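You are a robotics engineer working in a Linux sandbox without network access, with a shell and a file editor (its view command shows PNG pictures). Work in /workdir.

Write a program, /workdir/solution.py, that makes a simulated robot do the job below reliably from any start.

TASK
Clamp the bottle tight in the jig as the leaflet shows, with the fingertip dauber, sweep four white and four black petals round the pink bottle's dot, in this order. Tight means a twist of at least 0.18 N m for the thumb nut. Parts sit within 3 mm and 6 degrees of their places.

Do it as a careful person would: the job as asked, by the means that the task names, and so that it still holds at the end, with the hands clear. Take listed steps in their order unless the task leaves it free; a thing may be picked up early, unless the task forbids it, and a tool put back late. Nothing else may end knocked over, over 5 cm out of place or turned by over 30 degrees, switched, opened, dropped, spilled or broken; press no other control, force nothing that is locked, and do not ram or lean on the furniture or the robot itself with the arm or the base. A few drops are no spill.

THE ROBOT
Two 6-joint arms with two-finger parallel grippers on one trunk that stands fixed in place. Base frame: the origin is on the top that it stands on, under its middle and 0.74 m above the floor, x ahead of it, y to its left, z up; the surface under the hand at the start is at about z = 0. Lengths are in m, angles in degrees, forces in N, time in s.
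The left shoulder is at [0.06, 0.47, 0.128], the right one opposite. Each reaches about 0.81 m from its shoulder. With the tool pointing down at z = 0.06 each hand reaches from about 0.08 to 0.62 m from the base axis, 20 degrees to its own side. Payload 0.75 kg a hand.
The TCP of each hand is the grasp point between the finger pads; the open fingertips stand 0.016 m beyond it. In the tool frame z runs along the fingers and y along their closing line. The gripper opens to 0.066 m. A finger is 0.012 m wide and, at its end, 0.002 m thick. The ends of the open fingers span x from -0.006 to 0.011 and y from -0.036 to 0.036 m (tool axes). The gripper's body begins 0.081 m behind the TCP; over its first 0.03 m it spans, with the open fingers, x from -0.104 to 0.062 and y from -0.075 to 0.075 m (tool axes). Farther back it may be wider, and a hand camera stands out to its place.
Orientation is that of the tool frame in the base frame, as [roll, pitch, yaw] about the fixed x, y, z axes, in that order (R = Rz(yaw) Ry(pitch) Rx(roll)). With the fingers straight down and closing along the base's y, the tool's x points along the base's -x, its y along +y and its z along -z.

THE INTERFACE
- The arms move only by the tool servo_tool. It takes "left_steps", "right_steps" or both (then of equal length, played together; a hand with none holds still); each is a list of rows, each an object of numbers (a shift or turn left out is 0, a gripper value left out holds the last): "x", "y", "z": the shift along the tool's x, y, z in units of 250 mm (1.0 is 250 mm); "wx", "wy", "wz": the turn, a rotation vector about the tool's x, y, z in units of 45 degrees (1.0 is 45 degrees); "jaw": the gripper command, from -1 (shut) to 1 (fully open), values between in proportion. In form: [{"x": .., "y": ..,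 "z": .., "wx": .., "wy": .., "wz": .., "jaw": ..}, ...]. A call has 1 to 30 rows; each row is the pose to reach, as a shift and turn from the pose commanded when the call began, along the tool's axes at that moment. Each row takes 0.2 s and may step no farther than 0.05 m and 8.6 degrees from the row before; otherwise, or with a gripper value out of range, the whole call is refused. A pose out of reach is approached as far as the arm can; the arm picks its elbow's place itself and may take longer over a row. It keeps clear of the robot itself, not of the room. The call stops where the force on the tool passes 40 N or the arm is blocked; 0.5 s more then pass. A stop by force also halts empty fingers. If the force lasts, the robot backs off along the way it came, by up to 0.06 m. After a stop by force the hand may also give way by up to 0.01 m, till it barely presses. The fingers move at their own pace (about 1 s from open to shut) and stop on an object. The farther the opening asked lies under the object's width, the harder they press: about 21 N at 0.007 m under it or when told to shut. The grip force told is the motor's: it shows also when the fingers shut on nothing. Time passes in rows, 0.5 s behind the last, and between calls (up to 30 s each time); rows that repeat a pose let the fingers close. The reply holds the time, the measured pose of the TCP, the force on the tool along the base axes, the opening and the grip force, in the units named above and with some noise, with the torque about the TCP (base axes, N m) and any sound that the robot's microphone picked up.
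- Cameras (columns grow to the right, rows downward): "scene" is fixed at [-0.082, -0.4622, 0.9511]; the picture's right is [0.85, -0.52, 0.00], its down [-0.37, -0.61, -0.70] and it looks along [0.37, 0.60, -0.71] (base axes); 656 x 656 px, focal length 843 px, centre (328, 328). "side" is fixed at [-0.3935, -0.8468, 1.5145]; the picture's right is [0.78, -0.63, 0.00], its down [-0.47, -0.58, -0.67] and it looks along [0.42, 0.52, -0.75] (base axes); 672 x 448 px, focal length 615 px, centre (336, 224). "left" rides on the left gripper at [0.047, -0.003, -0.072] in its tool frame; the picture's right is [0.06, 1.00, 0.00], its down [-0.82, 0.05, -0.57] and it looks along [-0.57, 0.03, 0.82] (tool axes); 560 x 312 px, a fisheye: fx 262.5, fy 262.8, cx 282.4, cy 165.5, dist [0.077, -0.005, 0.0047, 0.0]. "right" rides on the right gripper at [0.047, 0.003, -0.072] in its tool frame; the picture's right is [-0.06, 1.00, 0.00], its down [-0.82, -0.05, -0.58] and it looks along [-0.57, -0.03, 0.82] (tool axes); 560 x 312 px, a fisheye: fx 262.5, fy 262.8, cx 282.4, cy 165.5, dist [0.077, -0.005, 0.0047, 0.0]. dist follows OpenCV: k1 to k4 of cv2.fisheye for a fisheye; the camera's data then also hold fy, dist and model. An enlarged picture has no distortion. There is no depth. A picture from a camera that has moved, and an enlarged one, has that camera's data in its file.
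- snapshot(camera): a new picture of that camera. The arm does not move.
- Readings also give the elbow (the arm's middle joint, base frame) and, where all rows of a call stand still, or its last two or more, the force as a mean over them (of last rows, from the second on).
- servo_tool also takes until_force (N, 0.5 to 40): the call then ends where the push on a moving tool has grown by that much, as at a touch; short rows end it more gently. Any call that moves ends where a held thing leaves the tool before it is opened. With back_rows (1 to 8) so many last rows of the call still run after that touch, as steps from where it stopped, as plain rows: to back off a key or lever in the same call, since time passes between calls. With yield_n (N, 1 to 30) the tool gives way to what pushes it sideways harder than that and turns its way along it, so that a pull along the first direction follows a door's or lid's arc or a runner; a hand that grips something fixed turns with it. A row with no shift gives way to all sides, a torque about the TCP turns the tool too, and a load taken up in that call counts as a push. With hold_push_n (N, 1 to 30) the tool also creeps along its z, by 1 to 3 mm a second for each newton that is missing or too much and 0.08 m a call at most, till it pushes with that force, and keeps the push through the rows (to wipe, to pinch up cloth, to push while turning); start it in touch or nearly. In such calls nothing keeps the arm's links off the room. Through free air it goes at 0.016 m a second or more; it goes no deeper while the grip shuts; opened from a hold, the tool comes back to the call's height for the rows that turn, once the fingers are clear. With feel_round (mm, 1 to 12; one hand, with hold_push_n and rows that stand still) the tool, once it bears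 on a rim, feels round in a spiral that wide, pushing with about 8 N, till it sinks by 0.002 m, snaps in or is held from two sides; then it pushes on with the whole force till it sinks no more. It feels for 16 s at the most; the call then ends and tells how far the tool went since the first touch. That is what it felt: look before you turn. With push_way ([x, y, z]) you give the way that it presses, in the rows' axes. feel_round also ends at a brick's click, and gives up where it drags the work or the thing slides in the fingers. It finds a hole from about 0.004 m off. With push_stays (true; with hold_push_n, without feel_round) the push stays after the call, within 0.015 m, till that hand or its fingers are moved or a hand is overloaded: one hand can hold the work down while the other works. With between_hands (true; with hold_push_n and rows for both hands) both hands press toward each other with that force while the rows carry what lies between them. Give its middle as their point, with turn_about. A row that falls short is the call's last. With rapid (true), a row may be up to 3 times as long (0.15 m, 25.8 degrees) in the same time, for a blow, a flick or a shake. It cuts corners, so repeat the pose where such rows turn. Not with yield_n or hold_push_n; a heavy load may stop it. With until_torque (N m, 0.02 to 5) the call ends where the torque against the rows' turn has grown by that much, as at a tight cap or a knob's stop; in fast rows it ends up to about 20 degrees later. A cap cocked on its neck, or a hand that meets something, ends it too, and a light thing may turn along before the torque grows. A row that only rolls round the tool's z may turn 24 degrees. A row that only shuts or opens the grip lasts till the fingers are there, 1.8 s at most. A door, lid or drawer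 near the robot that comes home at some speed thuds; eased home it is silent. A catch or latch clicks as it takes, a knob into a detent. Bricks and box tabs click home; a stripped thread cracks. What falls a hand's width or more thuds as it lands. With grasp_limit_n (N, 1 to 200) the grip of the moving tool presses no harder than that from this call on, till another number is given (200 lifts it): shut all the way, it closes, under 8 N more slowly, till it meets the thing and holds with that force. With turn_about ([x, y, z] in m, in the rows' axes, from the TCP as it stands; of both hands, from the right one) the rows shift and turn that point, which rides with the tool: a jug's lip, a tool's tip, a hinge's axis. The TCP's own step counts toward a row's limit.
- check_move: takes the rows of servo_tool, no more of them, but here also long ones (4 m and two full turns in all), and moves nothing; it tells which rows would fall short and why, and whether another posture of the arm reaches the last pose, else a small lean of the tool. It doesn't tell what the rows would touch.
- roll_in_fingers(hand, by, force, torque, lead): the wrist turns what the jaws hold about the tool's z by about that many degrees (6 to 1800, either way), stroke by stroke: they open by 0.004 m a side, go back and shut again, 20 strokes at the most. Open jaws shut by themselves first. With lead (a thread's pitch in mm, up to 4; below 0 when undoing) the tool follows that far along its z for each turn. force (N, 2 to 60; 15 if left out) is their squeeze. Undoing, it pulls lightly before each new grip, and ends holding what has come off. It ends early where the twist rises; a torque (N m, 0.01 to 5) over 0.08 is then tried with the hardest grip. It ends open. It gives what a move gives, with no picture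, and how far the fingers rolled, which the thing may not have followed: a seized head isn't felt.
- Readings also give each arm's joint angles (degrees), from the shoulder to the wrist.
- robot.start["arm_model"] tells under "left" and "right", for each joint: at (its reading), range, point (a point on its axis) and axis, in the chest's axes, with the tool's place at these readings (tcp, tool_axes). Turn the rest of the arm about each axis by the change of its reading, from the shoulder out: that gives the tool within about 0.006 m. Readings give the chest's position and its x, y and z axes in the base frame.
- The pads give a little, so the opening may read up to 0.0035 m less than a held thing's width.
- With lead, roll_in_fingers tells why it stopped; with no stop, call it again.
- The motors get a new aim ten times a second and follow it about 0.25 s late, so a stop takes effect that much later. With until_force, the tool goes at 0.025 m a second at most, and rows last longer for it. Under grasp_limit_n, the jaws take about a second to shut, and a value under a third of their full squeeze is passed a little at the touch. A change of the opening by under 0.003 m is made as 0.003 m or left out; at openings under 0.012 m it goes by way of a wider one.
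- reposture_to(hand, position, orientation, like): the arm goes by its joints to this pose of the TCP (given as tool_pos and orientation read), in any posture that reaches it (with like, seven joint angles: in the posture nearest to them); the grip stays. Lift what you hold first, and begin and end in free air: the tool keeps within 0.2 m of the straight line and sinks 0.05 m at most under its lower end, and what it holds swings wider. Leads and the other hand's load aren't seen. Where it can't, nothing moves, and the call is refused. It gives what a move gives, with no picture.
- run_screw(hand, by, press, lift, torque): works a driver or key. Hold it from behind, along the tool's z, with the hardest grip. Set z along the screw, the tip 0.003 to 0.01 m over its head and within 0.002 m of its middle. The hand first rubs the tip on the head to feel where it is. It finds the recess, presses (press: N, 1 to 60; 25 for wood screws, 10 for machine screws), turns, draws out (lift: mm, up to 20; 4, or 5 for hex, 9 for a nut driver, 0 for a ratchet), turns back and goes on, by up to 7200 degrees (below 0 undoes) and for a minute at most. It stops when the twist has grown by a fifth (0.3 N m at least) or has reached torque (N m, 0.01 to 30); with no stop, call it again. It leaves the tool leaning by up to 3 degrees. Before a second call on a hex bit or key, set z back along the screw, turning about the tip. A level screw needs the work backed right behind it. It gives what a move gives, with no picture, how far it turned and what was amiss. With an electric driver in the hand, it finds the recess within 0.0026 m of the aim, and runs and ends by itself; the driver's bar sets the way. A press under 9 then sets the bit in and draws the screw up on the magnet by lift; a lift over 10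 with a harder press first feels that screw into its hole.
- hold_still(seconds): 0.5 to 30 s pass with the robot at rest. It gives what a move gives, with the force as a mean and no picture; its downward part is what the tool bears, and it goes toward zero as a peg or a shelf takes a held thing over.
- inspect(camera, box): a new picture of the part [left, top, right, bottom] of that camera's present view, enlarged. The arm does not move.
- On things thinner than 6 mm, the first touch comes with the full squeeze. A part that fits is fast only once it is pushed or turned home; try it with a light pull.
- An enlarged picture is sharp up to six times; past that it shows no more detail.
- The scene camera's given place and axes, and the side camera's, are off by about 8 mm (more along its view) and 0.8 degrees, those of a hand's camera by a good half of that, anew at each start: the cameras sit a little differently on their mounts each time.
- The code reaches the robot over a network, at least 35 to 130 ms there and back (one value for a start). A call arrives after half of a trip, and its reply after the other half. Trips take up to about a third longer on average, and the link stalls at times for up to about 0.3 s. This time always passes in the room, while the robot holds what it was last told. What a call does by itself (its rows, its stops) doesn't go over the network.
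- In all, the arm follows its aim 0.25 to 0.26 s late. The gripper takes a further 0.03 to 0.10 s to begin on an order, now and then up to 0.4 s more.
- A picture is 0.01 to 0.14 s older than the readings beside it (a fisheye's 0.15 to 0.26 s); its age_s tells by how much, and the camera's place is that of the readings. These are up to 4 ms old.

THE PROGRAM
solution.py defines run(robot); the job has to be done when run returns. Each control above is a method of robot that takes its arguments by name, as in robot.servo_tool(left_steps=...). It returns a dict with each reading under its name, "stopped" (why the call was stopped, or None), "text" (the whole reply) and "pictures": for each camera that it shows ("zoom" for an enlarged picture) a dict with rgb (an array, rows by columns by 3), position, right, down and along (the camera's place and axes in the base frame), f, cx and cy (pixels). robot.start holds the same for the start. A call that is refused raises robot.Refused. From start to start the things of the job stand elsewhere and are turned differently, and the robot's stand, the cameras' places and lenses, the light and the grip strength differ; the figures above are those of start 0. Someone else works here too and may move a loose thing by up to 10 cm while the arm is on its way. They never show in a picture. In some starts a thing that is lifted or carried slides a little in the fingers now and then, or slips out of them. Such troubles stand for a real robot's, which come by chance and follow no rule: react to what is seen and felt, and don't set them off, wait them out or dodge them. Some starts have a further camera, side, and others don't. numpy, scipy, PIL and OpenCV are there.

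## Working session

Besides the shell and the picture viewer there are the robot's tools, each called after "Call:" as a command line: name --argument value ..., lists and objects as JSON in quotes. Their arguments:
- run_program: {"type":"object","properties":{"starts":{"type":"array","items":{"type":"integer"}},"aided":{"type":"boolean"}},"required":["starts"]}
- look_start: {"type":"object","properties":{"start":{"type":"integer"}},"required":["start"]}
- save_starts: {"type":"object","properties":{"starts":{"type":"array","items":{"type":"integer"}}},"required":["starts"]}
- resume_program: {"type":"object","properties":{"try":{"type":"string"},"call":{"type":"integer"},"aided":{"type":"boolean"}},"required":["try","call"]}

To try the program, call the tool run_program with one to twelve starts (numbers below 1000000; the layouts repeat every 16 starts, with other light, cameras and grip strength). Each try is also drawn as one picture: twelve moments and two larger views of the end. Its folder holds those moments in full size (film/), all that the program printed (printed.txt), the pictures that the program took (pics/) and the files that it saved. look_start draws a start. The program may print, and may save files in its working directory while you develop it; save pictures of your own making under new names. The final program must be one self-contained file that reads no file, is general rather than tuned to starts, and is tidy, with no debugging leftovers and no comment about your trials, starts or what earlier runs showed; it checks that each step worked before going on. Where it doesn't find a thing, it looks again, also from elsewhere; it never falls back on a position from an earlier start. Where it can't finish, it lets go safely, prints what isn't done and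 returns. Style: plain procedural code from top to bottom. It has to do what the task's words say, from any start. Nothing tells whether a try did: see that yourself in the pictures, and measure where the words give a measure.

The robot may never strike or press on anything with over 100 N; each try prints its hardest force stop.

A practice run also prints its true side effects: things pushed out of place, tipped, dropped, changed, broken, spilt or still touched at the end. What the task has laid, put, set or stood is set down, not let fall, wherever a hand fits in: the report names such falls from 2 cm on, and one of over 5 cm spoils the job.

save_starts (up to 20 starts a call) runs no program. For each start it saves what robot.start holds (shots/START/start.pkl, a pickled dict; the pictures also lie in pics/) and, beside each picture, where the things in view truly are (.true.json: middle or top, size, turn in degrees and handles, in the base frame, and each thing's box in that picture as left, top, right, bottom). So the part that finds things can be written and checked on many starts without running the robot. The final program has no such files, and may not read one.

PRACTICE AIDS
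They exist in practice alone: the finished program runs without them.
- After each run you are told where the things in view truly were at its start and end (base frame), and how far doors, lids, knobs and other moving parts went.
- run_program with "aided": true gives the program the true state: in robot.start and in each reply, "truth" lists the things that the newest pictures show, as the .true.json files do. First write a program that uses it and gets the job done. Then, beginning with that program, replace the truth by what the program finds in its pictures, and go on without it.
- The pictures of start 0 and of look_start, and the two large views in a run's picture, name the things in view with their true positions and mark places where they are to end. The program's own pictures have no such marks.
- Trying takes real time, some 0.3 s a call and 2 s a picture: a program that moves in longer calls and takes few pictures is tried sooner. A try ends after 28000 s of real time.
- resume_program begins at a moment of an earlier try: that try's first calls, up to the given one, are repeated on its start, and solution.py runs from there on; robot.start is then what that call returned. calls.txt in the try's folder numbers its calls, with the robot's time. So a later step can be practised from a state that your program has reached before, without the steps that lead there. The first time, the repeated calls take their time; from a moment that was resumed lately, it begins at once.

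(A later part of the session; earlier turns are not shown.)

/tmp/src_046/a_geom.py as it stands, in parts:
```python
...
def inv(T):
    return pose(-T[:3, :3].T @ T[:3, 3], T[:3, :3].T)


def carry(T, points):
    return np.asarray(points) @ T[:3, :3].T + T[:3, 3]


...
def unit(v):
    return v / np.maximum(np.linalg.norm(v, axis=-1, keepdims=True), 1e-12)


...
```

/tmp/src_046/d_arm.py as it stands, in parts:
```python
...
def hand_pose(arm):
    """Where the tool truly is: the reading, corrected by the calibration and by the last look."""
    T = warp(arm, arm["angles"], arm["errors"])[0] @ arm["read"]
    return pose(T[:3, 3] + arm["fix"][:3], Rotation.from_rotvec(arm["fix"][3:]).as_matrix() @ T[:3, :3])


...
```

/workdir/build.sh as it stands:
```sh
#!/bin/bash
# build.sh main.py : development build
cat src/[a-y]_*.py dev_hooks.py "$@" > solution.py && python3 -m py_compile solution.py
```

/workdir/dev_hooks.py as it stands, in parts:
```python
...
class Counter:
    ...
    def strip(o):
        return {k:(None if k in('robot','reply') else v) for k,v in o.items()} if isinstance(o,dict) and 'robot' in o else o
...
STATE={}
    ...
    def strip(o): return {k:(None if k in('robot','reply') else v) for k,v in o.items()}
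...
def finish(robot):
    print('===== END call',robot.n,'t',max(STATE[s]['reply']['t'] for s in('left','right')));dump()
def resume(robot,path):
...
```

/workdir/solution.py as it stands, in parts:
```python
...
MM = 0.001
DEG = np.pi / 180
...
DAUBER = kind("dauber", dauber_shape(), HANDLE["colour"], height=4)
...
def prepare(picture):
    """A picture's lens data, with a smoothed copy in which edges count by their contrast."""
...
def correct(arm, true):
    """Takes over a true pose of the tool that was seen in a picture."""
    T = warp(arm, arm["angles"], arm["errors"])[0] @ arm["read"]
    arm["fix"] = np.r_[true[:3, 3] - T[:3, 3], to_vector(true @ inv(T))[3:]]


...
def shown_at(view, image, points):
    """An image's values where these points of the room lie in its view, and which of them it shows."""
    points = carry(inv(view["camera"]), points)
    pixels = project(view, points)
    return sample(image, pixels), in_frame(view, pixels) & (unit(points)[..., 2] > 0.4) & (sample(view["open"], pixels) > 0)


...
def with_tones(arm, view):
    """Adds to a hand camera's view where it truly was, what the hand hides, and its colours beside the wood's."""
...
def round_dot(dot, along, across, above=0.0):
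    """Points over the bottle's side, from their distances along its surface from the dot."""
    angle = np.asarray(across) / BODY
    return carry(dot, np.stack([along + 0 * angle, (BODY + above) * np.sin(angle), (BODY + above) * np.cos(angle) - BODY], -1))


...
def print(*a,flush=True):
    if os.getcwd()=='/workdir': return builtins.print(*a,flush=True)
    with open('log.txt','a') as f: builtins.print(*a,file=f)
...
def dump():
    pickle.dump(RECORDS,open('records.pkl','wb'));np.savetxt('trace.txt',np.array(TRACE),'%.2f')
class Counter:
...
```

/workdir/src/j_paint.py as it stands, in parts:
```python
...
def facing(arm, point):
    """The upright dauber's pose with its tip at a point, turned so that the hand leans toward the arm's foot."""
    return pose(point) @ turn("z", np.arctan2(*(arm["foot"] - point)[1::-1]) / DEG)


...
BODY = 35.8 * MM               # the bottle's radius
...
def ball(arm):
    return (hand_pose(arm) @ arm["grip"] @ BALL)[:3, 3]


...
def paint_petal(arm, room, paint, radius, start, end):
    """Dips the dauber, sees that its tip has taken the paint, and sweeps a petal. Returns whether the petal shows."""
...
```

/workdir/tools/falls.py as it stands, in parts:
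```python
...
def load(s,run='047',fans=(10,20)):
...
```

View /tmp/m.png

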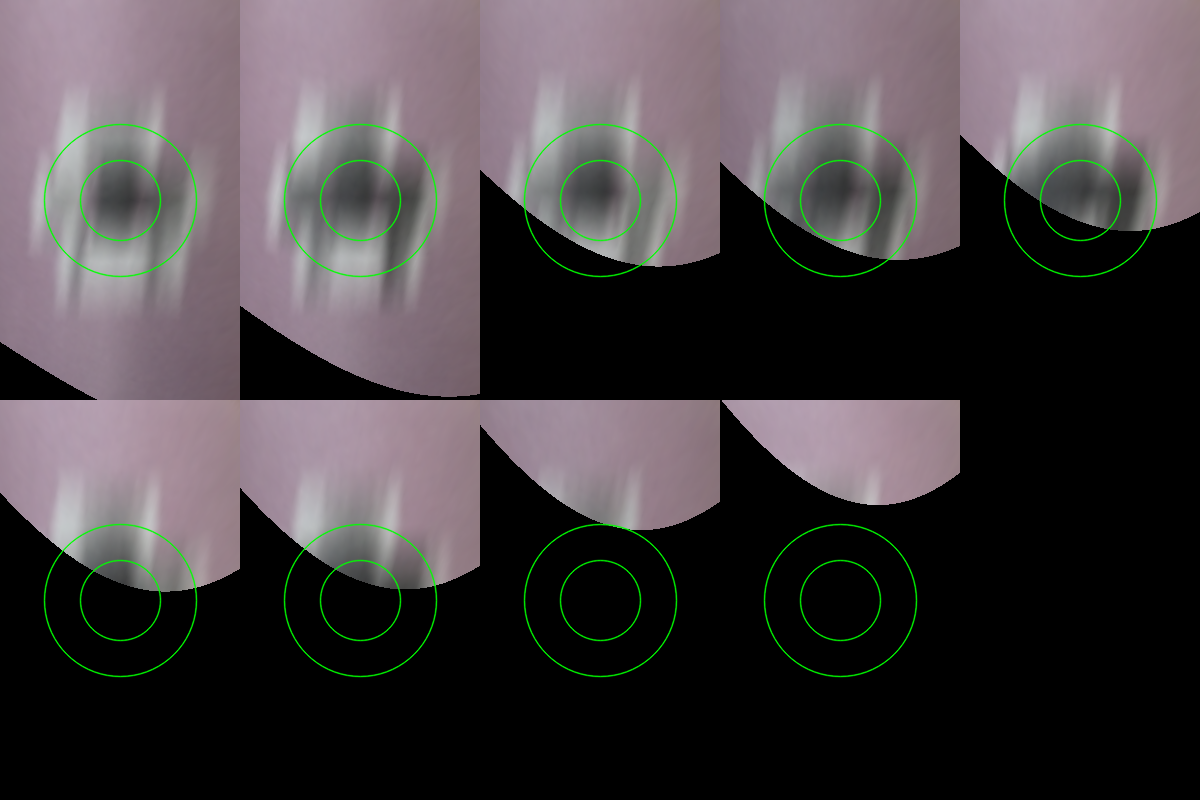

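```bash
cd /workdir; cat > /tmp/t3.py <<'E'
import sys;sys.path.insert(0,'/workdir')
from solution import *
import re
out={}
for s in (16,17,18,19,20,21,22,24,25,27):
    d='runs/046_start%d/'%s
    R=[r for r in pickle.load(open(d+'records.pkl','rb')) if r['name']=='w']
    P=[l.split()[3:7] for l in open(d+'log.txt') if l.startswith('=====') and 'petal' in l]
    arm=pickle.load(open(d+'state_10.pkl','rb'))['right']
    def V(r):
        a=dict(arm,mount=r['mount'],opening=r['opening'],angles=r['angles'],read=r['read'],errors=r['errors'],load={'shape':DAUBER['shape']},grip=r['grip'])
        correct(a,r['tool']);return with_tones(a,prepare(r['view']))
    for k,(paint,rad,a,b) in enumerate(P):
        before,after,dot=V(R[2*k]),V(R[2*k+1]),R[2*k]['dot']
        def change(distance, angles):
            line = round_dot(dot, distance * MM * np.cos(angles * DEG), distance * MM * np.sin(angles * DEG))[None]
            return (shown_at(after, after["tones"], line)[0] - shown_at(before, before["tones"], line)[0])[0]
        c=change(float(rad),np.linspace(int(a),int(b),9))-np.median(change(32, np.arange(0, 360, 15)), 0)
        out.setdefault((paint,a,b),[]).append((s,c[:,1 if paint=='white' else 0]))
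for k,v in out.items():
    print(k)
    for s,c in v: print('  ',s,c,'mean %.2f'%c[2:7].mean())
E
python3 /tmp/t3.py
```

```text
('white', '-5', '95')
   16 [-0.12 -0.12 -0.13 -0.13 -0.12 -0.1  -0.1  -0.13 -0.13] mean -0.11
   17 [-0.15 -0.15 -0.15 -0.14 -0.14 -0.14 -0.15 -0.15 -0.16] mean -0.15
   18 [-0.15 -0.14 -0.15 -0.14 -0.15 -0.14 -0.15 -0.16 -0.16] mean -0.15
   19 [-0.13 -0.13 -0.13 -0.13 -0.15 -0.16 -0.14 -0.14 -0.13] mean -0.14
   20 [-0.13 -0.13 -0.13 -0.12 -0.13 -0.13 -0.13 -0.14 -0.13] mean -0.13
   21 [-0.13 -0.13 -0.13 -0.13 -0.11 -0.08 -0.1  -0.13 -0.13] mean -0.11
   22 [-0.12 -0.12 -0.13 -0.13 -0.13 -0.13 -0.14 -0.14 -0.14] mean -0.13
   24 [-0.13 -0.13 -0.12 -0.12 -0.11 -0.12 -0.12 -0.13 -0.12] mean -0.12
   25 [-0.13 -0.12 -0.13 -0.13 -0.14 -0.14 -0.14 -0.14 -0.13] mean -0.13
   27 [-0.13 -0.13 -0.13 -0.13 -0.13 -0.14 -0.14 -0.14 -0.13] mean -0.13
('white', '185', '85')
   16 [-0.12 -0.11 -0.12 -0.13 -0.12 -0.09 -0.05 -0.01 -0.  ] mean -0.10
   17 [-0.02 -0.11 -0.14 -0.15 -0.13 -0.09 -0.06 -0.03 -0.02] mean -0.11
   18 [-0.05 -0.11 -0.13 -0.13 -0.1  -0.04  0.01  0.02  0.02] mean -0.08
   19 [-0.13 -0.13 -0.12 -0.12 -0.1  -0.08 -0.05 -0.01  0.  ] mean -0.09
   20 [-0.13 -0.12 -0.13 -0.13 -0.11 -0.08 -0.05 -0.02 -0.  ] mean -0.10
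   21 [-0.05 -0.12 -0.13 -0.13 -0.1  -0.07 -0.04 -0.01 -0.01] mean -0.09
   22 [-0.13 -0.12 -0.13 -0.12 -0.1  -0.07 -0.03 -0.01  0.01] mean -0.09
   24 [-0.12 -0.12 -0.12 -0.13 -0.11 -0.06 -0.03  0.    0.01] mean -0.09
   25 [-0.12 -0.1  -0.12 -0.14 -0.12 -0.08 -0.06 -0.02 -0.  ] mean -0.10
   27 [-0.12 -0.12 -0.13 -0.13 -0.11 -0.08 -0.02 -0.   -0.01] mean -0.09
('white', '5', '-95')
   16 [ 0.    0.   -0.02 -0.11 -0.07 -0.08 -0.11 -0.13 -0.13] mean -0.08
   17 [ 0.   -0.01 -0.11 -0.03 -0.07 -0.1  -0.13 -0.14 -0.13] mean -0.09
   18 [ 0.   -0.01 -0.11 -0.04 -0.04 -0.07 -0.1  -0.12 -0.13] mean -0.07
   19 [-0.   -0.   -0.01 -0.1  -0.04 -0.07 -0.11 -0.13 -0.14] mean -0.06
   20 [ 0.   -0.01 -0.11 -0.13 -0.05 -0.08 -0.11 -0.14 -0.14] mean -0.10
   21 [-0.    0.   -0.01 -0.02 -0.05 -0.08 -0.11 -0.14 -0.13] mean -0.06
   22 [-0.   -0.01 -0.12 -0.13 -0.07 -0.08 -0.11 -0.13 -0.13] mean -0.10
   24 [ 0.01 -0.01 -0.11 -0.13 -0.03 -0.08 -0.11 -0.13 -0.12] mean -0.09
   25 [ 0.    0.   -0.01 -0.   -0.03 -0.1  -0.12 -0.14 -0.14] mean -0.05
   27 [ 0.    0.   -0.02 -0.1  -0.03 -0.08 -0.1  -0.12 -0.13] mean -0.07
('white', '175', '275')
   16 [-0.   -0.01 -0.11 -0.12 -0.1  -0.08 -0.05 -0.02 -0.  ] mean -0.09
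   17 [-0.01 -0.11 -0.14 -0.15 -0.14 -0.1  -0.07 -0.03 -0.01] mean -0.12
   18 [-0.   -0.1  -0.13 -0.12 -0.09 -0.07 -0.04 -0.01 -0.01] mean -0.09
   19 [ 0.    0.   -0.1  -0.15 -0.1  -0.07 -0.04 -0.01 -0.  ] mean -0.09
   20 [ 0.01  0.   -0.11 -0.15 -0.11 -0.08 -0.05 -0.02 -0.  ] mean -0.10
   21 [ 0.   -0.08 -0.13 -0.13 -0.11 -0.08 -0.05 -0.02 -0.  ] mean -0.10
   22 [ 0.    0.   -0.01 -0.09 -0.1  -0.07 -0.04 -0.02 -0.  ] mean -0.06
   24 [-0.   -0.01 -0.12 -0.14 -0.1  -0.08 -0.04 -0.02 -0.01] mean -0.10
   25 [ 0.   -0.01 -0.12 -0.15 -0.13 -0.09 -0.06 -0.02 -0.  ] mean -0.11
   27 [ 0.01  0.   -0.02 -0.12 -0.09 -0.07 -0.05 -0.02 -0.01] mean -0.07
('black', '-50', '50')
   16 [-0.03  0.02 -0.03 -0.1  -0.17 -0.19 -0.11 -0.06 -0.04] mean -0.12
   17 [ 0.    0.01  0.01  0.02  0.03  0.03  0.03 -0.01 -0.03] mean 0.02
   17 [-0.05 -0.03 -0.01 -0.02 -0.02 -0.01 -0.   -0.    0.01] mean -0.01
   18 [-0.13 -0.11 -0.06 -0.01 -0.    0.01  0.01 -0.01 -0.02] mean -0.01
   19 [-0.02 -0.01 -0.13 -0.19 -0.22 -0.24 -0.2  -0.13 -0.07] mean -0.20
   20 [-0.01  0.02  0.03 -0.1  -0.16 -0.17 -0.08 -0.01  0.03] mean -0.10
   21 [ 0.02 -0.   -0.02 -0.13 -0.2  -0.15 -0.03  0.01  0.02] mean -0.11
   22 [-0.01 -0.02 -0.13 -0.19 -0.23 -0.22 -0.13 -0.03  0.01] mean -0.18
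   24 [-0.02  0.   -0.06 -0.19 -0.2  -0.08 -0.01 -0.11 -0.12] mean -0.11
   25 [ 0.    0.02 -0.02 -0.11 -0.16 -0.16 -0.09 -0.05 -0.08] mean -0.11
   27 [-0.   -0.   -0.12 -0.22 -0.27 -0.27 -0.17 -0.06 -0.01] mean -0.21
('black', '130', '230')
   16 [-0.18 -0.28 -0.35 -0.39 -0.4  -0.41 -0.41 -0.28 -0.19] mean -0.39
   17 [-0.19 -0.3  -0.35 -0.37 -0.41 -0.42 -0.39 -0.34 -0.24] mean -0.39
   18 [-0.2  -0.26 -0.32 -0.33 -0.39 -0.43 -0.36 -0.27 -0.18] mean -0.37
   19 [-0.17 -0.31 -0.44 -0.41 -0.41 -0.44 -0.36 -0.2  -0.12] mean -0.41
   20 [-0.26 -0.35 -0.4  -0.41 -0.41 -0.43 -0.43 -0.33 -0.21] mean -0.42
   21 [-0.22 -0.36 -0.47 -0.45 -0.4  -0.42 -0.37 -0.23 -0.15] mean -0.42
   22 [-0.13 -0.22 -0.27 -0.34 -0.38 -0.39 -0.35 -0.26 -0.19] mean -0.35
   24 [-0.26 -0.29 -0.33 -0.36 -0.36 -0.4  -0.38 -0.29 -0.2 ] mean -0.37
   25 [-0.23 -0.36 -0.38 -0.37 -0.32 -0.37 -0.38 -0.29 -0.22] mean -0.36
   27 [-0.07 -0.18 -0.26 -0.32 -0.36 -0.37 -0.38 -0.32 -0.22] mean -0.34
('black', '140', '40')
   16 [-0.13 -0.25 -0.29 -0.3  -0.33 -0.28 -0.21 -0.14 -0.08] mean -0.28
   17 [-0.07 -0.18 -0.26 -0.27 -0.29 -0.33 -0.26 -0.22 -0.14] mean -0.28
   18 [-0.11 -0.25 -0.3  -0.31 -0.33 -0.27 -0.2  -0.14 -0.08] mean -0.28
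   19 [-0.2  -0.47 -0.41 -0.34 -0.38 -0.31 -0.25 -0.22 -0.21] mean -0.34
   20 [-0.09 -0.33 -0.34 -0.3  -0.33 -0.31 -0.24 -0.21 -0.16] mean -0.30
   21 [-0.21 -0.42 -0.42 -0.35 -0.35 -0.32 -0.28 -0.22 -0.18] mean -0.34
   22 [-0.08 -0.26 -0.27 -0.27 -0.31 -0.26 -0.18 -0.16 -0.11] mean -0.26
   24 [-0.13 -0.1  -0.19 -0.26 -0.31 -0.29 -0.19 -0.07  0.01] mean -0.25
   25 [-0.1  -0.27 -0.33 -0.32 -0.31 -0.34 -0.26 -0.19 -0.13] mean -0.31
   27 [-0.1  -0.09 -0.05 -0.    0.02  0.03  0.03  0.04  0.03] mean 0.00
('black', '220', '320')
   16 [-0.32 -0.34 -0.35 -0.37 -0.4  -0.41 -0.34 -0.27 -0.12] mean -0.37
   17 [-0.36 -0.37 -0.37 -0.36 -0.39 -0.41 -0.37 -0.31 -0.21] mean -0.38
   18 [-0.36 -0.38 -0.38 -0.37 -0.38 -0.38 -0.33 -0.22 -0.11] mean -0.37
   19 [-0.3  -0.36 -0.36 -0.38 -0.43 -0.41 -0.32 -0.21 -0.05] mean -0.38
   20 [-0.41 -0.37 -0.36 -0.38 -0.42 -0.43 -0.4  -0.49 -0.28] mean -0.40
   21 [-0.38 -0.35 -0.33 -0.34 -0.37 -0.39 -0.36 -0.32 -0.16] mean -0.36
   22 [-0.36 -0.37 -0.37 -0.4  -0.43 -0.4  -0.34 -0.28 -0.13] mean -0.39
   24 [-0.29 -0.32 -0.31 -0.34 -0.4  -0.4  -0.34 -0.28 -0.1 ] mean -0.36
   25 [-0.37 -0.32 -0.29 -0.32 -0.39 -0.43 -0.38 -0.45 -0.24] mean -0.36
   27 [-0.27 -0.29 -0.31 -0.35 -0.38 -0.34 -0.26 -0.19 -0.14] mean -0.33
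```

```bash
cd /workdir; sed -n '1360,1386p' runs/046_start27/calls.txt | cut -c1-260; ls runs/046_start27/pics | tail -5
```

```text
1360 1829.4 s servo_tool
1361 1830.2 s servo_tool
1362 1831.0 s servo_tool
1363 1831.9 s servo_tool
1364 1832.7 s servo_tool
1365 1833.6 s servo_tool
1366 1834.4 s servo_tool
1367 1835.2 s servo_tool
1368 1836.1 s servo_tool
1369 1836.9 s servo_tool
1370 1837.8 s servo_tool
1371 1838.7 s servo_tool
1372 1839.5 s servo_tool
1373 1840.3 s servo_tool
1374 1841.2 s servo_tool
1375 1842.0 s servo_tool
1376 1842.9 s servo_tool
1377 1843.7 s servo_tool
1378 1844.5 s servo_tool
1379 1845.4 s servo_tool
1380 1846.2 s servo_tool
1381 1847.1 s servo_tool
1382 1847.9 s servo_tool
1383 1848.8 s servo_tool
1384 1850.3 s servo_tool
1385 1853.4 s servo_tool
1386 1853.5 s snapshot
979_left.png
985_left.json
985_left.png
994_left.json
994_left.png
```

```bash
cd /workdir; python3 - <<'E'
import re,numpy as np
def sweeps(path):
    out=[];cur=None
    for l in open(path):
        if l.startswith('leads'): cur=dict(leads=l.strip(),down=[],rows=[]);out.append(cur)
        m=re.match(r'\s+down \[(.*?)\] \[(.*?)\]',l)
        if m: cur['down'].append((float(m[1].split()[2]),float(m[2].split()[2])))
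        m=re.match(r'\s+r ([\d.]+) a (-?\d+) h (-?[\d.]+).*lead \[(.*)\]',l)
        if m: cur['rows'].append([float(m[1]),float(m[2]),float(m[3])]+list(map(float,m[4].split())))
    return [s for s in out if s['rows']]
for p in ('046_start27','048_start27','049_start27'):
    print(p)
    for s in sweeps('runs/%s/log.txt'%p)[:10]:
        a=np.array(s['rows'])
        if 20<a[:,1].mean()<170: print(' ',s['leads'],s['down']);print('    a',a[:,1].astype(int));print('    h',a[:,2]);print('    lz',a[:,5].round(1));print('    ly',a[:,4].round(1));print('    lx',a[:,3].round(1))
E
```

```text
046_start27
  leads [-11.52 -12.25 -11.88 -12.1  -12.11] [(2.17, -1.02), (1.11, -0.96), (0.37, -1.28), (0.09, -3.74)]
    a [ 0  2  8 10 17 28 36 42 52 58 59 73 84 88 98]
    h [-0.  -0.1 -0.1 -0.3 -0.2 -0.3 -0.7 -0.9 -0.8 -0.7 -0.7 -0.8 -1.  -1.
 -1.2]
    lz [-2.  -2.  -2.1 -2.  -2.3 -2.  -1.8 -2.  -2.3 -2.6 -2.9 -1.8 -1.7 -2.
 -1.8]
    ly [-4.7 -5.8 -5.4 -5.7 -4.6 -3.3 -2.6 -1.7 -1.9 -2.5 -1.9 -0.7  3.   5.3
  5. ]
    lx [1.8 2.1 1.9 3.  2.7 1.9 2.4 3.  2.1 3.  4.6 1.7 1.8 3.1 1.9]
  leads [-9.51 -9.8  -8.97 -9.18 -9.92] [(1.09, 0.44), (0.06, -0.99), (-0.04, -1.91), (-0.04, -4.01)]
    a [179 174 173 168 168 147 135 131 124 117 111 102  95  87]
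    h [-0.1 -0.   0.  -0.2 -0.2 -0.6 -0.4 -0.4 -0.4 -0.3 -0.3 -0.4 -0.2 -0.3]
    lz [-2.  -2.2 -2.3 -2.1 -2.2 -1.2 -1.7 -2.1 -1.8 -1.5 -1.8 -1.6 -2.  -1.9]
    ly [-5.  -5.1 -6.2 -6.2 -8.1 -2.5 -3.  -4.1 -3.7 -2.4 -1.8 -2.  -1.8 -2.3]
    lx [ 1.3  2.   2.7  2.   2.2  1.5  1.6  1.1  1.   0.2 -0.   0.6  0.5  0.6]
  leads [ -9.92 -11.29  -9.81  -9.8  -10.62] [(1.97, -0.59), (-0.68, 0.64), (-0.58, -2.11), (-0.84, -3.75)]
    a [131 136 140 147 149 153 154 154 159 179 193 199 215 228]
    h [-1.2 -1.  -1.2 -1.  -1.3 -1.2 -1.3 -1.2 -1.  -1.4 -1.  -0.6 -1.2 -0.9]
    lz [-2.3 -2.5 -2.1 -2.2 -1.8 -1.9 -1.8 -1.8 -2.2 -1.9 -2.  -2.6 -1.1 -1.7]
    ly [ 5.3  5.1  6.4  7.2  8.3  8.6  9.7 10.7 10.5  6.6  5.1  5.1  0.8 -3.3]
    lx [3.1 3.4 3.3 2.8 2.6 2.4 2.2 2.1 2.4 2.6 2.  1.4 1.2 1.6]
  leads [-10.06  -9.83  -9.89 -10.95 -10.9 ] [(1.05, 0.62), (-0.69, -0.27), (-0.64, -2.07), (-0.84, -3.82)]
    a [140 136 132 125 120 115 103  97  85  74  64  51  39]
    h [-1.2 -1.1 -1.1 -1.  -1.1 -1.  -1.  -1.1 -1.  -0.9 -0.4 -1.  -1.1]
    lz [-2.6 -2.4 -2.2 -2.2 -2.2 -2.2 -1.8 -1.5 -1.6 -2.  -2.3 -2.  -1.8]
    ly [-6.1 -5.8 -6.2 -6.  -6.4 -6.6 -4.9 -3.5 -1.5 -1.3 -1.4 -1.1 -0.5]
    lx [ 1.   0.2  0.3  0.1 -0.1 -0.6  0.  -1.3 -0.5 -0.1 -0.3  0.5  0.7]
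048_start27
  leads [ -8.94 -10.79 -10.79 -10.33 -10.72] [(0.66, 0.72), (-0.35, -1.05), (-0.26, -2.15), (-0.31, -4.0)]
    a [127 128 130 140 146 148 154 167 185 197 209 219 229]
    h [-0.3 -0.3 -0.4 -0.4 -0.3 -0.2 -0.3 -0.2 -0.2  0.2  0.1  0.1  0.3]
    lz [-1.8 -1.7 -1.7 -2.  -1.9 -2.  -1.9 -2.2 -2.  -2.3 -2.2 -2.1 -2.4]
    ly [ 8.5  9.4 10.1  8.8  9.7 10.7 10.4  8.3  5.4  5.   4.4  2.3  1.3]
    lx [1.9 1.8 1.8 1.1 0.8 0.8 0.4 0.4 0.8 1.2 1.1 0.6 0.8]
  leads [ -9.75 -10.53  -9.94 -10.7  -10.33] [(-0.44, 1.37), (-0.83, -1.7), (-0.78, -4.14)]
    a [134 126 125 113 103  93  83  71  60  48  37]
    h [-1.  -0.8 -0.7 -0.9 -0.8 -0.9 -0.7 -0.7 -0.8 -0.8 -0.6]
    lz [-2.2 -2.7 -3.1 -1.8 -2.1 -2.  -2.  -1.7 -1.7 -1.9 -2. ]
    ly [-4.7 -5.2 -7.1 -4.4 -2.9 -4.3 -3.2 -1.4  0.9  0.6  0.9]
    lx [1.5 2.2 2.  1.4 1.6 1.7 1.6 2.  2.2 2.5 2.6]
049_start27
  leads [-9.93 -9.37 -8.98 -9.32 -9.24] [(1.63, 0.18), (0.46, 0.15), (-0.57, 0.02), (-0.57, -1.01), (-0.75, -1.84)]
    a [130 119 112 101  93  81  70  65  55  48  42]
    h [-0.4 -0.1 -0.5 -0.5 -0.3 -0.1 -0.2  0.1 -0.5 -0.5 -0.4]
    lz [-0.6 -0.8 -0.9 -1.2 -1.2 -1.2 -0.7 -1.  -0.8 -0.8 -0.8]
    ly [-0.3  0.6 -0.  -0.9 -1.6 -0.4  1.9  3.7  2.5  2.3  2.7]
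    lx [-1.3 -1.4 -1.3 -0.1 -0.8 -0.2 -0.4 -1.4 -0.8 -1.3 -1.9]
  leads [-10.19  -9.88  -9.68  -9.79 -10.43] [(1.93, -1.44), (-0.11, -0.98), (-0.05, -3.08), (0.12, -6.19)]
    a [134 119 108 100  94  82  77  70  64  55  45  35]
    h [-0.1 -0.6 -0.6 -0.7 -0.2 -0.3 -0.7 -0.6 -0.7 -0.8 -0.4 -0.5]
    lz [-4.1 -2.8 -2.7 -2.7 -3.2 -3.  -2.4 -2.3 -2.3 -2.4 -2.6 -3. ]
    ly [-5.8 -4.4 -4.5 -4.  -4.1 -3.4 -2.2 -0.7  1.2  0.3  0.9  1.3]
    lx [3.7 3.6 2.7 2.1 1.6 2.4 1.  1.  0.6 0.9 1.1 0.4]
  leads [ -9.95 -11.14 -11.59 -11.33 -11.77] [(0.44, -0.74), (-0.47, -3.12), (-0.53, -3.97), (-0.62, -7.93)]
    a [131 125 116 105  93  84  75  66  58  55  48  43  38]
    h [-0.6 -0.9 -0.9 -0.8 -0.6 -1.1 -1.5 -1.8 -2.1 -2.3 -2.3 -2.6 -2.6]
    lz [-4.8 -4.5 -4.1 -3.8 -3.6 -3.2 -2.9 -2.6 -2.4 -2.4 -2.8 -2.8 -3. ]
    ly [-5.4 -7.8 -7.2 -6.1 -3.8 -2.3 -3.2 -0.8  3.8  7.4  8.7  9.3  9.9]
    lx [3.4 3.2 3.  2.4 2.4 2.  1.9 1.9 1.8 1.  1.6 1.5 1.8]
  leads [ -8.28  -8.36  -9.66  -9.72 -10.53] [(3.63, -0.62), (2.76, -0.64), (1.42, -0.16), (0.73, -0.87), (0.48, -2.81)]
    a [132 121 111 105  98  88  74  62  48  36]
    h [0.3 0.3 0.1 0.2 0.4 0.8 0.6 0.3 0.4 1.3]
    lz [-2.1 -1.4 -1.4 -1.7 -1.8 -2.2 -1.7 -1.3 -2.1 -2.6]
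    ly [-3.6 -2.1 -1.7 -2.9 -3.  -2.9 -1.7  0.8 -0.9 -2.4]
    lx [1.8 0.4 0.9 0.6 0.3 0.8 1.6 1.3 1.6 1.6]
```

```bash
cd /workdir; cat > /tmp/x3.py <<'E'

_creep=creep
def creep(arm, point, elbow=0.4):
    r=_creep(arm,point,elbow)
    T=hand_pose(arm)@arm['grip'];dot=STATE['room']['dot'];n=carry(inv(dot),ball(arm))+[0,0,BODY];n=dot[:3,:3]@unit(n*[0,1,1])
    print('      tilt',facing(arm,ball(arm))[:3,:3].T@T[:3,2]/DEG,'to normal %.1f'%(np.arccos(n@T[:3,2])/DEG),'F',arm['force'],'q',arm['angles'])
    return r
def run(robot):
    real=robot.hold_still
    class R:
        def __init__(s): s.start=robot.start;s.Refused=robot.Refused
        def hold_still(s,**k): return robot.start
        def __getattr__(s,k): return getattr(robot,k)
    robot2,left,right,room=resume(R(),'/workdir/runs/046_start27/state_28.pkl')
    try:
        for _ in range(3): print('SHOWS',paint_petal(right,room,'black',13.3,140,40))
    except Failed as f: print('Stopped',f)
    finally: finish(robot2)
E
./build.sh tools/common.py /tmp/x3.py
```

```text
(no output)
```

Call:
resume_program --try "046_start27" --call 1335

```text
start 27: the program ran to its end; ended at 1961 s after 142 calls; force stops 0; side effects: none; picture: runs/050_start27/film.png
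truly, at the start (base frame, m): bottle saddle middle [0.509, 0.554, 0.023], turned -126.0 degrees; end stop middle [0.43, 0.485, 0.043], turned -90.0 degrees; bottle saddle middle [0.276, 0.453, 0.023], turned 148.0 degrees; end stop middle [0.43, 0.385, 0.043], turned -90.0 degrees; neck rest middle [0.33, 0.314, 0.037], turned 25.0 degrees; clamp bar middle [0.08, 0.225, 0.007], turned -15.0 degrees; pink bottle middle [0.43, 0.1, 0.04], turned 0.0 degrees; thumb nut middle [0.418, 0.275, 0.009], turned 76.0 degrees; thumb nut middle [0.212, 0.525, 0.009], turned 169.0 degrees; fingertip dauber middle [0.432, -0.125, 0.05], turned -90.0 degrees; drying rack middle [0.28, -0.285, 0.014], turned -90.0 degrees; resin palette middle [0.447, -0.266, 0.008], turned 112.0 degrees; drying rack leaflet middle [0.624, -0.335, 0.133], turned -90.0 degrees; jig leaflet middle [0.625, 0.119, 0.133], turned -92.0 degrees
truly, at the end (base frame, m): bottle saddle middle [0.275, 0.095, 0.029], turned 90.0 degrees; end stop middle [0.275, -0.045, 0.045], turned -90.0 degrees; bottle saddle middle [0.275, 0.005, 0.029], turned 90.0 degrees; end stop middle [0.275, 0.265, 0.045], turned -90.0 degrees; neck rest middle [0.274, 0.201, 0.055], turned 90.0 degrees; clamp bar middle [0.275, 0.201, 0.099], turned 90.0 degrees; pink bottle middle [0.275, 0.111, 0.073], turned 0.0 degrees; thumb nut middle [0.311, 0.2, 0.115], turned 100.0 degrees; thumb nut middle [0.239, 0.2, 0.115], turned 101.0 degrees; fingertip dauber middle [0.297, 0.004, 0.201], turned -66.0 degrees; drying rack middle [0.28, -0.285, 0.014], turned -90.0 degrees; jig leaflet middle [0.625, 0.119, 0.133], turned -92.0 degrees; resin palette middle [0.449, -0.263, 0.008], turned 112.0 degrees
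```

```bash
cd /workdir; grep -v "^   \[k" runs/050_start27/log.txt | sed 's/  */ /g' | cut -c1-150 | head -130; grep -E "petal change" runs/050_start27/log.txt
```

```text
load match 0.98 of 129 [-0.19 0.04 0.35 -0.01 -1.63 -0. ]
load match 0.98 of 129 [ 0. 0. 0.05 0. -0.06 -0. ]
jig match 0.00 of 0 [ 0. -0. -0. -0. -0. -0.]
 paints [(0.101, array([ 473. , -289.5]), array([ 448. , -247.5]))]
 tilt [ 7.31 -0.28 56.83] to normal 109.4 F [-4.9 -3.8 -0.9] q [ 31.1 0.2 125.5 -4. 21.3 5.6]
 tilt [ 6.21 -0.27 56.96] to normal 108.2 F [-4.8 -3. -0.6] q [ 31.1 1.2 123.7 -3.8 23.3 5.6]
 tilt [ 5.41 -0.42 57.04] to normal 110.1 F [-4.7 -4.5 0.2] q [ 31.3 2.4 123.4 -4. 23.1 5.6]
 tilt [ 5.31 -0.07 57.05] to normal 109.9 F [-6. -3.3 0.2] q [ 31.2 2.9 122.8 -3.1 23.3 4.8]
 tilt [ 4.41 -0.11 57.13] to normal 109.6 F [-5.8 -3. -0.2] q [ 31. 3.4 122.1 -2.6 24.4 4. ]
 tilt [ 4.11 -0.29 57.15] to normal 110.1 F [-5.9 -3.5 0. ] q [ 31. 3.8 122. -3.5 24.5 5.1]
leads [2.17 3.43 2.52 1.82 2.06]
 tilt [ 3.61 -0.28 57.18] to normal 110.2 F [-4.5 -4.2 -1. ] q [ 31. 4.1 121.7 -3.2 24.9 4.8]
 down [ 0.45 -0.53 4.21] [-0.46 0.53 -0.85]
 tilt [ 3.11 -0.1 57.21] to normal 110.1 F [-5.9 -3.7 0.3] q [ 31. 4.4 121.4 -2.8 25.5 4.4]
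 down [0.08 0.12 2.92] [-0.08 -0.13 -0.75]
 tilt [ 2.41 -0.16 57.25] to normal 110.1 F [-6.6 -2. -1.1] q [ 31. 4.8 120.8 -2.7 26.2 4.2]
 down [-0.04 0.06 1.38] [ 0.02 -0.06 -0.55]
 tilt [ 2.1 -0.33 57.26] to normal 110.4 F [-5.4 -4.2 0.5] q [ 31. 5.3 120.5 -2.9 26.5 4.3]
 down [ 0.79 0.12 -0.39] [-0.8 -0.12 -0.32]
 tilt [ 1.7 -0.23 57.27] to normal 110.1 F [-7.6 -3.8 1.6] q [ 30.8 5.6 120. -2.4 27. 3.6]
 down [ 1.42 0.32 -0.88] [-1.43 -0.32 -1.6 ]
 tilt [ 1.1 -0.22 57.28] to normal 109.6 F [-6.8 -4.9 3.2] q [ 30.7 6.2 119.1 -2.1 27.9 3.2]
 down [ 2.84 0.26 -1.5 ] [-2.85 -0.27 -3.46]
dip [ 2.84 0.26 -1.5 ]
load match 0.96 of 129 [ 0.12 -0.01 0.04 0.04 -0.22 -0.02]
load match 0.96 of 129 [ 0. -0. 0. 0. -0.01 -0. ]
jig match 0.90 of 105 [ 0.16 -0.44 -0.45 0.12 0.04 -0.08]
tip -0.8854983 -0.10004522
 tilt [ 7.51 -0.28 56.8 ] to normal 9.6 F [-2.4 -3.6 -3.3] q [68.9 14.1 86.3 -2.6 46.4 4.6]
 tilt [ 7.9 -0.3 56.75] to normal 8.4 F [-3.8 -8.4 -2.6] q [68.9 14.4 84.9 -2.6 47.1 4.6]
 tilt [ 6.4 -0.34 56.94] to normal 8.5 F [-4. -8.2 -1.6] q [68.9 16.6 84.3 -2.6 47. 4.6]
 tilt [ 5.8 -0.16 57. ] to normal 8.9 F [-3.6 -9.4 -1.5] q [68.9 17.4 83.2 -2.4 47.9 4.5]
 tilt [ 5.1 -0.23 57.07] to normal 9.1 F [-3.7 -9.2 -1.7] q [68.9 18. 82.6 -2.4 48.6 4.5]
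 tilt [ 4.51 0.06 57.12] to normal 9.6 F [-3.7 -8.6 -2.9] q [68.7 18.2 82.4 -1.8 49.2 4. ]
leads [ -9.84 -10.16 -10.04 -9.38 -9.62]
 tilt [ 4.31 -0.02 57.13] to normal 9.3 F [-2.2 -7.8 -1.1] q [68.7 18.3 82.2 -1.9 49.4 4. ]
 down [0.2 0.95 1.9 ] [-0.19 -0.94 -1.17]
 tilt [ 3.7 -0.18 57.18] to normal 8.7 F [-3.8 -9.3 -3.2] q [68.7 18.8 81.5 -2. 50.3 4. ]
 down [0.72 0.7 0.76] [-0.71 -0.69 -0.88]
 tilt [ 3.6 -0.17 57.18] to normal 9.3 F [-3.8 -7.4 -1. ] q [68.7 19. 81.4 -2. 50.4 4. ]
 down [ 0.47 0.71 -0.27] [-0.47 -0.71 -0.99]
 tilt [ 3.2 -0.16 57.21] to normal 9.0 F [-4.1 -8.3 -0.2] q [68.7 19.3 80.7 -2. 51.1 4. ]
 down [ 0.72 0.99 -0.26] [-0.71 -0.98 -2.02]
 tilt [ 3.1 -0.15 57.21] to normal 8.8 F [-4.1 -9.3 1.2] q [68.7 19.4 80.5 -1.9 51.2 3.7]
 down [ 0.87 1.32 -0.28] [-0.87 -1.31 -3.99]
 tilt [ 2.5 -0.06 57.24] to normal 9.0 F [-3. -8.7 -1.4] q [68.7 20.2 79.1 -1.8 52.5 4. ]
 r 10.5 a 131 h -0.8 extra [ 1.04 -0.72 0. ] lead [ 3.09 -4.91 -2.3 ]
 tilt [ 2.29 -0.07 57.25] to normal 12.8 F [-2.5 -7.4 0.1] q [69.1 20.3 79. -2. 52.7 4.3]
 r 12.0 a 121 h -0.7 extra [ 1.55 -1.07 0. ] lead [ 2.86 -4.4 -2.31]
 tilt [ 1.69 -0.15 57.27] to normal 16.8 F [-3.2 -9.5 -1.3] q [69.5 20.8 78.3 -2.4 53.6 5. ]
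 r 13.8 a 113 h -1.0 extra [ 1.37 -1.08 0. ] lead [ 1.38 -3.83 -1.52]
 tilt [ 1.78 -0.16 57.27] to normal 16.6 F [-3.9 -9.8 -0.1] q [69.6 21.1 77.7 -2.4 53.7 5. ]
 r 13.1 a 106 h -0.8 extra [ 1.27 -1.37 0. ] lead [ 1.02 -2.63 -1.83]
 tilt [ 1.78 -0.16 57.27] to normal 16.5 F [-4.2 -9.9 -1.3] q [69.6 21.3 77.4 -2.4 53.8 5.1]
 r 12.7 a 100 h -0.8 extra [ 1.16 -1.84 0. ] lead [ 0.93 -3.7 -2.03]
 tilt [ 1.17 -0.32 57.28] to normal 16.8 F [ -3.6 -10.4 -1.9] q [69.8 22.1 76. -2.7 55. 5.4]
 r 12.7 a 92 h -0.7 extra [ 1.16 -2.21 0. ] lead [ 1.12 -4.03 -2.12]
 tilt [ 1.17 -0.32 57.28] to normal 17.4 F [ -3.2 -10.4 -1.9] q [69.9 22.5 75.4 -2.7 55.3 5.5]
 r 13.2 a 82 h -0.7 extra [ 1.25 -2.31 0. ] lead [ 1.29 -3.21 -1.9 ]
 tilt [ 1.16 -0.32 57.28] to normal 15.8 F [ -3.8 -10.3 -1.4] q [69.9 23.2 74.2 -2.7 55.8 5.5]
 r 13.1 a 67 h -0.8 extra [ 1.76 -2.45 0. ] lead [ 2.3 -1.71 -1.87]
 tilt [ 0.57 -0.02 57.29] to normal 14.5 F [-4. -9.5 -2.2] q [69.7 24.1 72.4 -2.3 57.2 5.2]
 r 13.1 a 57 h -0.7 extra [ 1.91 -2.61 0. ] lead [ 1.89 -0.77 -1.86]
 tilt [ 0.36 -0.11 57.29] to normal 11.4 F [ -3.8 -10.7 -2. ] q [69.6 24.7 71.3 -2.2 57.8 4.9]
 r 12.3 a 48 h -0.6 extra [ 1.75 -3.06 0. ] lead [ 1.33 -0.82 -1.99]
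 tilt [ 0.35 -0.19 57.29] to normal 9.5 F [ -3.2 -10.4 -3.1] q [69.6 25.3 70.2 -2.3 58.3 4.9]
 r 13.5 a 36 h -0.8 extra [ 2. -3.18 0. ] lead [ 2.21 -1.43 -1.69]
load match 0.95 of 131 [ 0.21 -0.02 -0.25 0.1 2.14 -0.04]
load match 0.95 of 131 [-0.02 0. -0.09 -0.01 0.12 0. ]
jig match 0.86 of 92 [-0.01 -0.03 0.01 -0.05 -0.07 -0.06]
petal change -0.21300331 0.002970118
SHOWS True
load match 0.97 of 130 [-0.11 0.02 0.07 -0.06 0.15 0.03]
load match 0.97 of 130 [-0. -0. 0. -0. 0.01 0. ]
jig match 0.00 of 0 [ 0. 0. -0. -0. -0. 0.]
 paints [(0.099, array([ 473.5, -289.5]), array([ 448.5, -247.5]))]
 tilt [ 8.13 -0.19 56.72] to normal 109.1 F [-3.6 -3.8 -0.9] q [ 31.1 -1.2 128. -4.8 17.2 6.5]
 tilt [ 7.03 -0.24 56.86] to normal 106.5 F [-5.4 -3.2 -0.4] q [ 31.1 -0.6 125.8 -3.8 19.9 5.4]
 tilt [ 5.94 -0.01 56.99] to normal 109.8 F [-5.9 -2.7 -0.4] q [ 30.7 1.7 125.4 -2.5 19. 3.8]
 tilt [ 5.73 -0.3 57.01] to normal 110.1 F [-5.7 -4.6 -0.3] q [ 30.8 2.4 124.8 -4.2 19.3 5.9]
 tilt [ 5.13 -0.17 57.07] to normal 110.1 F [-5.9 -3.5 -0.7] q [ 30.8 2.6 124.5 -3.1 19.9 4.6]
 tilt [ 4.14 -0. 57.15] to normal 110.0 F [-5.7 -3.3 -0.4] q [ 30.9 3. 124. -2.9 20.9 4.6]
leads [-5.25 -5.25 -5.58 -6.25 -6.26]
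 tilt [ 3.73 -0.17 57.17] to normal 110.4 F [-5.7 -3.3 -0.2] q [ 30.9 3.5 123.6 -3.6 21.3 5.4]
 down [ 0.26 -0.21 3.56] [-0.25 0.21 0.1 ]
 tilt [ 3.23 -0.08 57.2 ] to normal 110.3 F [-5.5 -3.7 0.2] q [ 30.9 3.9 123.2 -3.5 21.8 5.4]
 down [0.64 0.04 2.16] [-0.63 -0.04 -0.6 ]
 tilt [ 2.73 0.01 57.23] to normal 110.3 F [-5.3 -3.2 -0.2] q [ 31. 4.3 122.7 -3.2 22.3 5.4]
 down [0.45 0.47 0.95] [-0.44 -0.48 -0.81]
 tilt [ 2.43 -0.06 57.24] to normal 110.6 F [-5.3 -4.1 1.1] q [ 31. 4.6 122.6 -3.3 22.4 5.2]
 down [ 0.43 0.42 -0.81] [-0.42 -0.42 -0.25]
 tilt [ 2.02 -0.13 57.26] to normal 110.3 F [-6.4 -4.5 3.1] q [ 31. 5. 121.9 -3.3 23.1 5.3]
 down [ 1.73 1.28 -1.11] [-1.73 -1.28 -1.71]
 tilt [ 1.62 -0.28 57.27] to normal 110.1 F [-6.5 -3.7 4.8] q [ 31. 5.3 121.5 -2.9 23.8 4.4]
 down [ 1.86 1.46 -1.38] [-1.85 -1.46 -3.74]
dip [ 1.86 1.46 -1.38]
load match 0.95 of 131 [ 0.09 -0. -0.09 0.03 0.09 -0.02]
load match 0.97 of 131 [-0. 0. -0.02 -0. 0.02 0. ]
jig match 0.91 of 103 [ 0.02 0.02 -0.12 -0.04 -0.08 0.02]
tip -0.8857117 -0.10642038
 tilt [ 7.51 -0.03 56.8 ] to normal 8.9 F [-2.3 -5.6 -4. ] q [68.6 13.1 88.8 -2.4 42.5 4.2]
 tilt [ 7.61 0.03 56.79] to normal 8.0 F [-2.6 -8.9 -2.5] q [68.6 13.5 87. -2.2 43.8 4.2]
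 tilt [ 5.91 0.06 56.99] to normal 9.3 F [-2. -7.8 -2.1] q [68.8 15.6 86.5 -2.4 43.9 4.5]
 tilt [ 5.7 -0.1 57.01] to normal 8.4 F [-3.4 -9.2 -2.1] q [68.8 16. 86.1 -2.5 44.2 4.5]
 tilt [ 4.91 0. 57.09] to normal 9.5 F [-2.3 -9.2 -1.6] q [68.8 16.4 85.7 -2.3 44.9 4.4]
 tilt [ 4.3 -0.06 57.13] to normal 9.3 F [-3.5 -8.2 -2.6] q [68.8 17. 84.7 -2.3 45.9 4.3]
leads [ -9.56 -9.27 -9.88 -9.56 -10.49]
 tilt [ 4.11 0.03 57.15] to normal 10.4 F [-3.4 -8.3 -1.9] q [68.8 17.2 84.7 -2.1 45.9 4.1]
 down [-0.67 1.45 1.96] [ 0.68 -1.45 -0.08]
 tilt [ 3.5 -0.02 57.19] to normal 10.0 F [-3.7 -8.5 -0.7] q [68.7 17.9 83.8 -2.1 46.7 3.9]
 down [ 0.05 2.23 -0.51] [-0.04 -2.22 0.44]
 tilt [ 3.5 -0.02 57.19] to normal 10.0 F [-1.4 -3.7 3. ] q [68.7 17.9 83.8 -2.1 46.7 3.9]
 down [ 0.05 2.33 -0.51] [-0.04 -2.32 -2.02]
 tilt [ 3.31 0.16 57.2 ] to normal 10.1 F [-3.7 -8.2 1.1] q [68.6 18. 83.6 -1.6 47. 3.5]
 down [ 0.13 2.35 -0.54] [-0.12 -2.34 -3.99]
 tilt [ 3.1 -0.11 57.21] to normal 9.9 F [-2.9 -8.4 -0.4] q [68.8 18.2 83.3 -2.2 47.3 4.1]
 r 11.6 a 132 h -0.6 extra [ 0.6 -0.55 0. ] lead [ 2.14 -4.1 -2.56]
 tilt [ 2.9 0.05 57.22] to normal 13.1 F [-2. -8. 0.4] q [69.1 18.3 83.1 -2.3 47.7 4.7]
 r 12.6 a 124 h -0.3 extra [ 0.77 -0.85 0. ] lead [ 1.48 -4.29 -2.5 ]
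 tilt [ 2.39 -0.03 57.25] to normal 13.6 F [-3.8 -9.5 0.1] q [69.2 18.8 82.2 -2.4 48.5 4.8]
 r 12.4 a 120 h -0.4 extra [ 0.77 -1.55 0. ] lead [ 0.97 -5.19 -2.43]
 tilt [ 2.09 -0.03 57.26] to normal 15.4 F [-2.5 -8.8 -1.4] q [69.4 19.1 81.6 -2.5 49.1 5.1]
 r 12.9 a 113 h -0.5 extra [ 0.78 -1.88 0. ] lead [ 0.99 -4.92 -2.17]
 tilt [ 1.98 -0.11 57.26] to normal 16.5 F [ -3.5 -10.3 -0.6] q [69.6 19.7 80.8 -2.6 49.5 5.1]
 r 12.8 a 100 h -0.4 extra [ 1.21 -1.91 0. ] lead [ 1.93 -3.89 -2.08]
 tilt [ 1.68 -0.01 57.27] to normal 17.1 F [ -2.8 -10. 1.1] q [69.7 20.1 80.1 -2.6 50.1 5.3]
 r 12.9 a 95 h -0.5 extra [ 0.87 -2.33 0. ] lead [ 0.3 -4.19 -1.98]
 tilt [ 1.68 -0.02 57.27] to normal 17.4 F [ -3.4 -10.5 -0.8] q [69.7 20.4 79.6 -2.6 50.3 5.3]
 r 13.0 a 89 h -0.4 extra [ 0.68 -2.59 0. ] lead [ 0.28 -3.7 -1.89]
 tilt [ 1.17 -0.09 57.28] to normal 18.0 F [ -3. -10.8 0.7] q [69.9 21.2 78.2 -2.9 51.4 5.6]
petal change -0.21300331 0.002970118
petal change -0.29554304 -0.0078041703
petal change -0.18707277 -0.01874303
```

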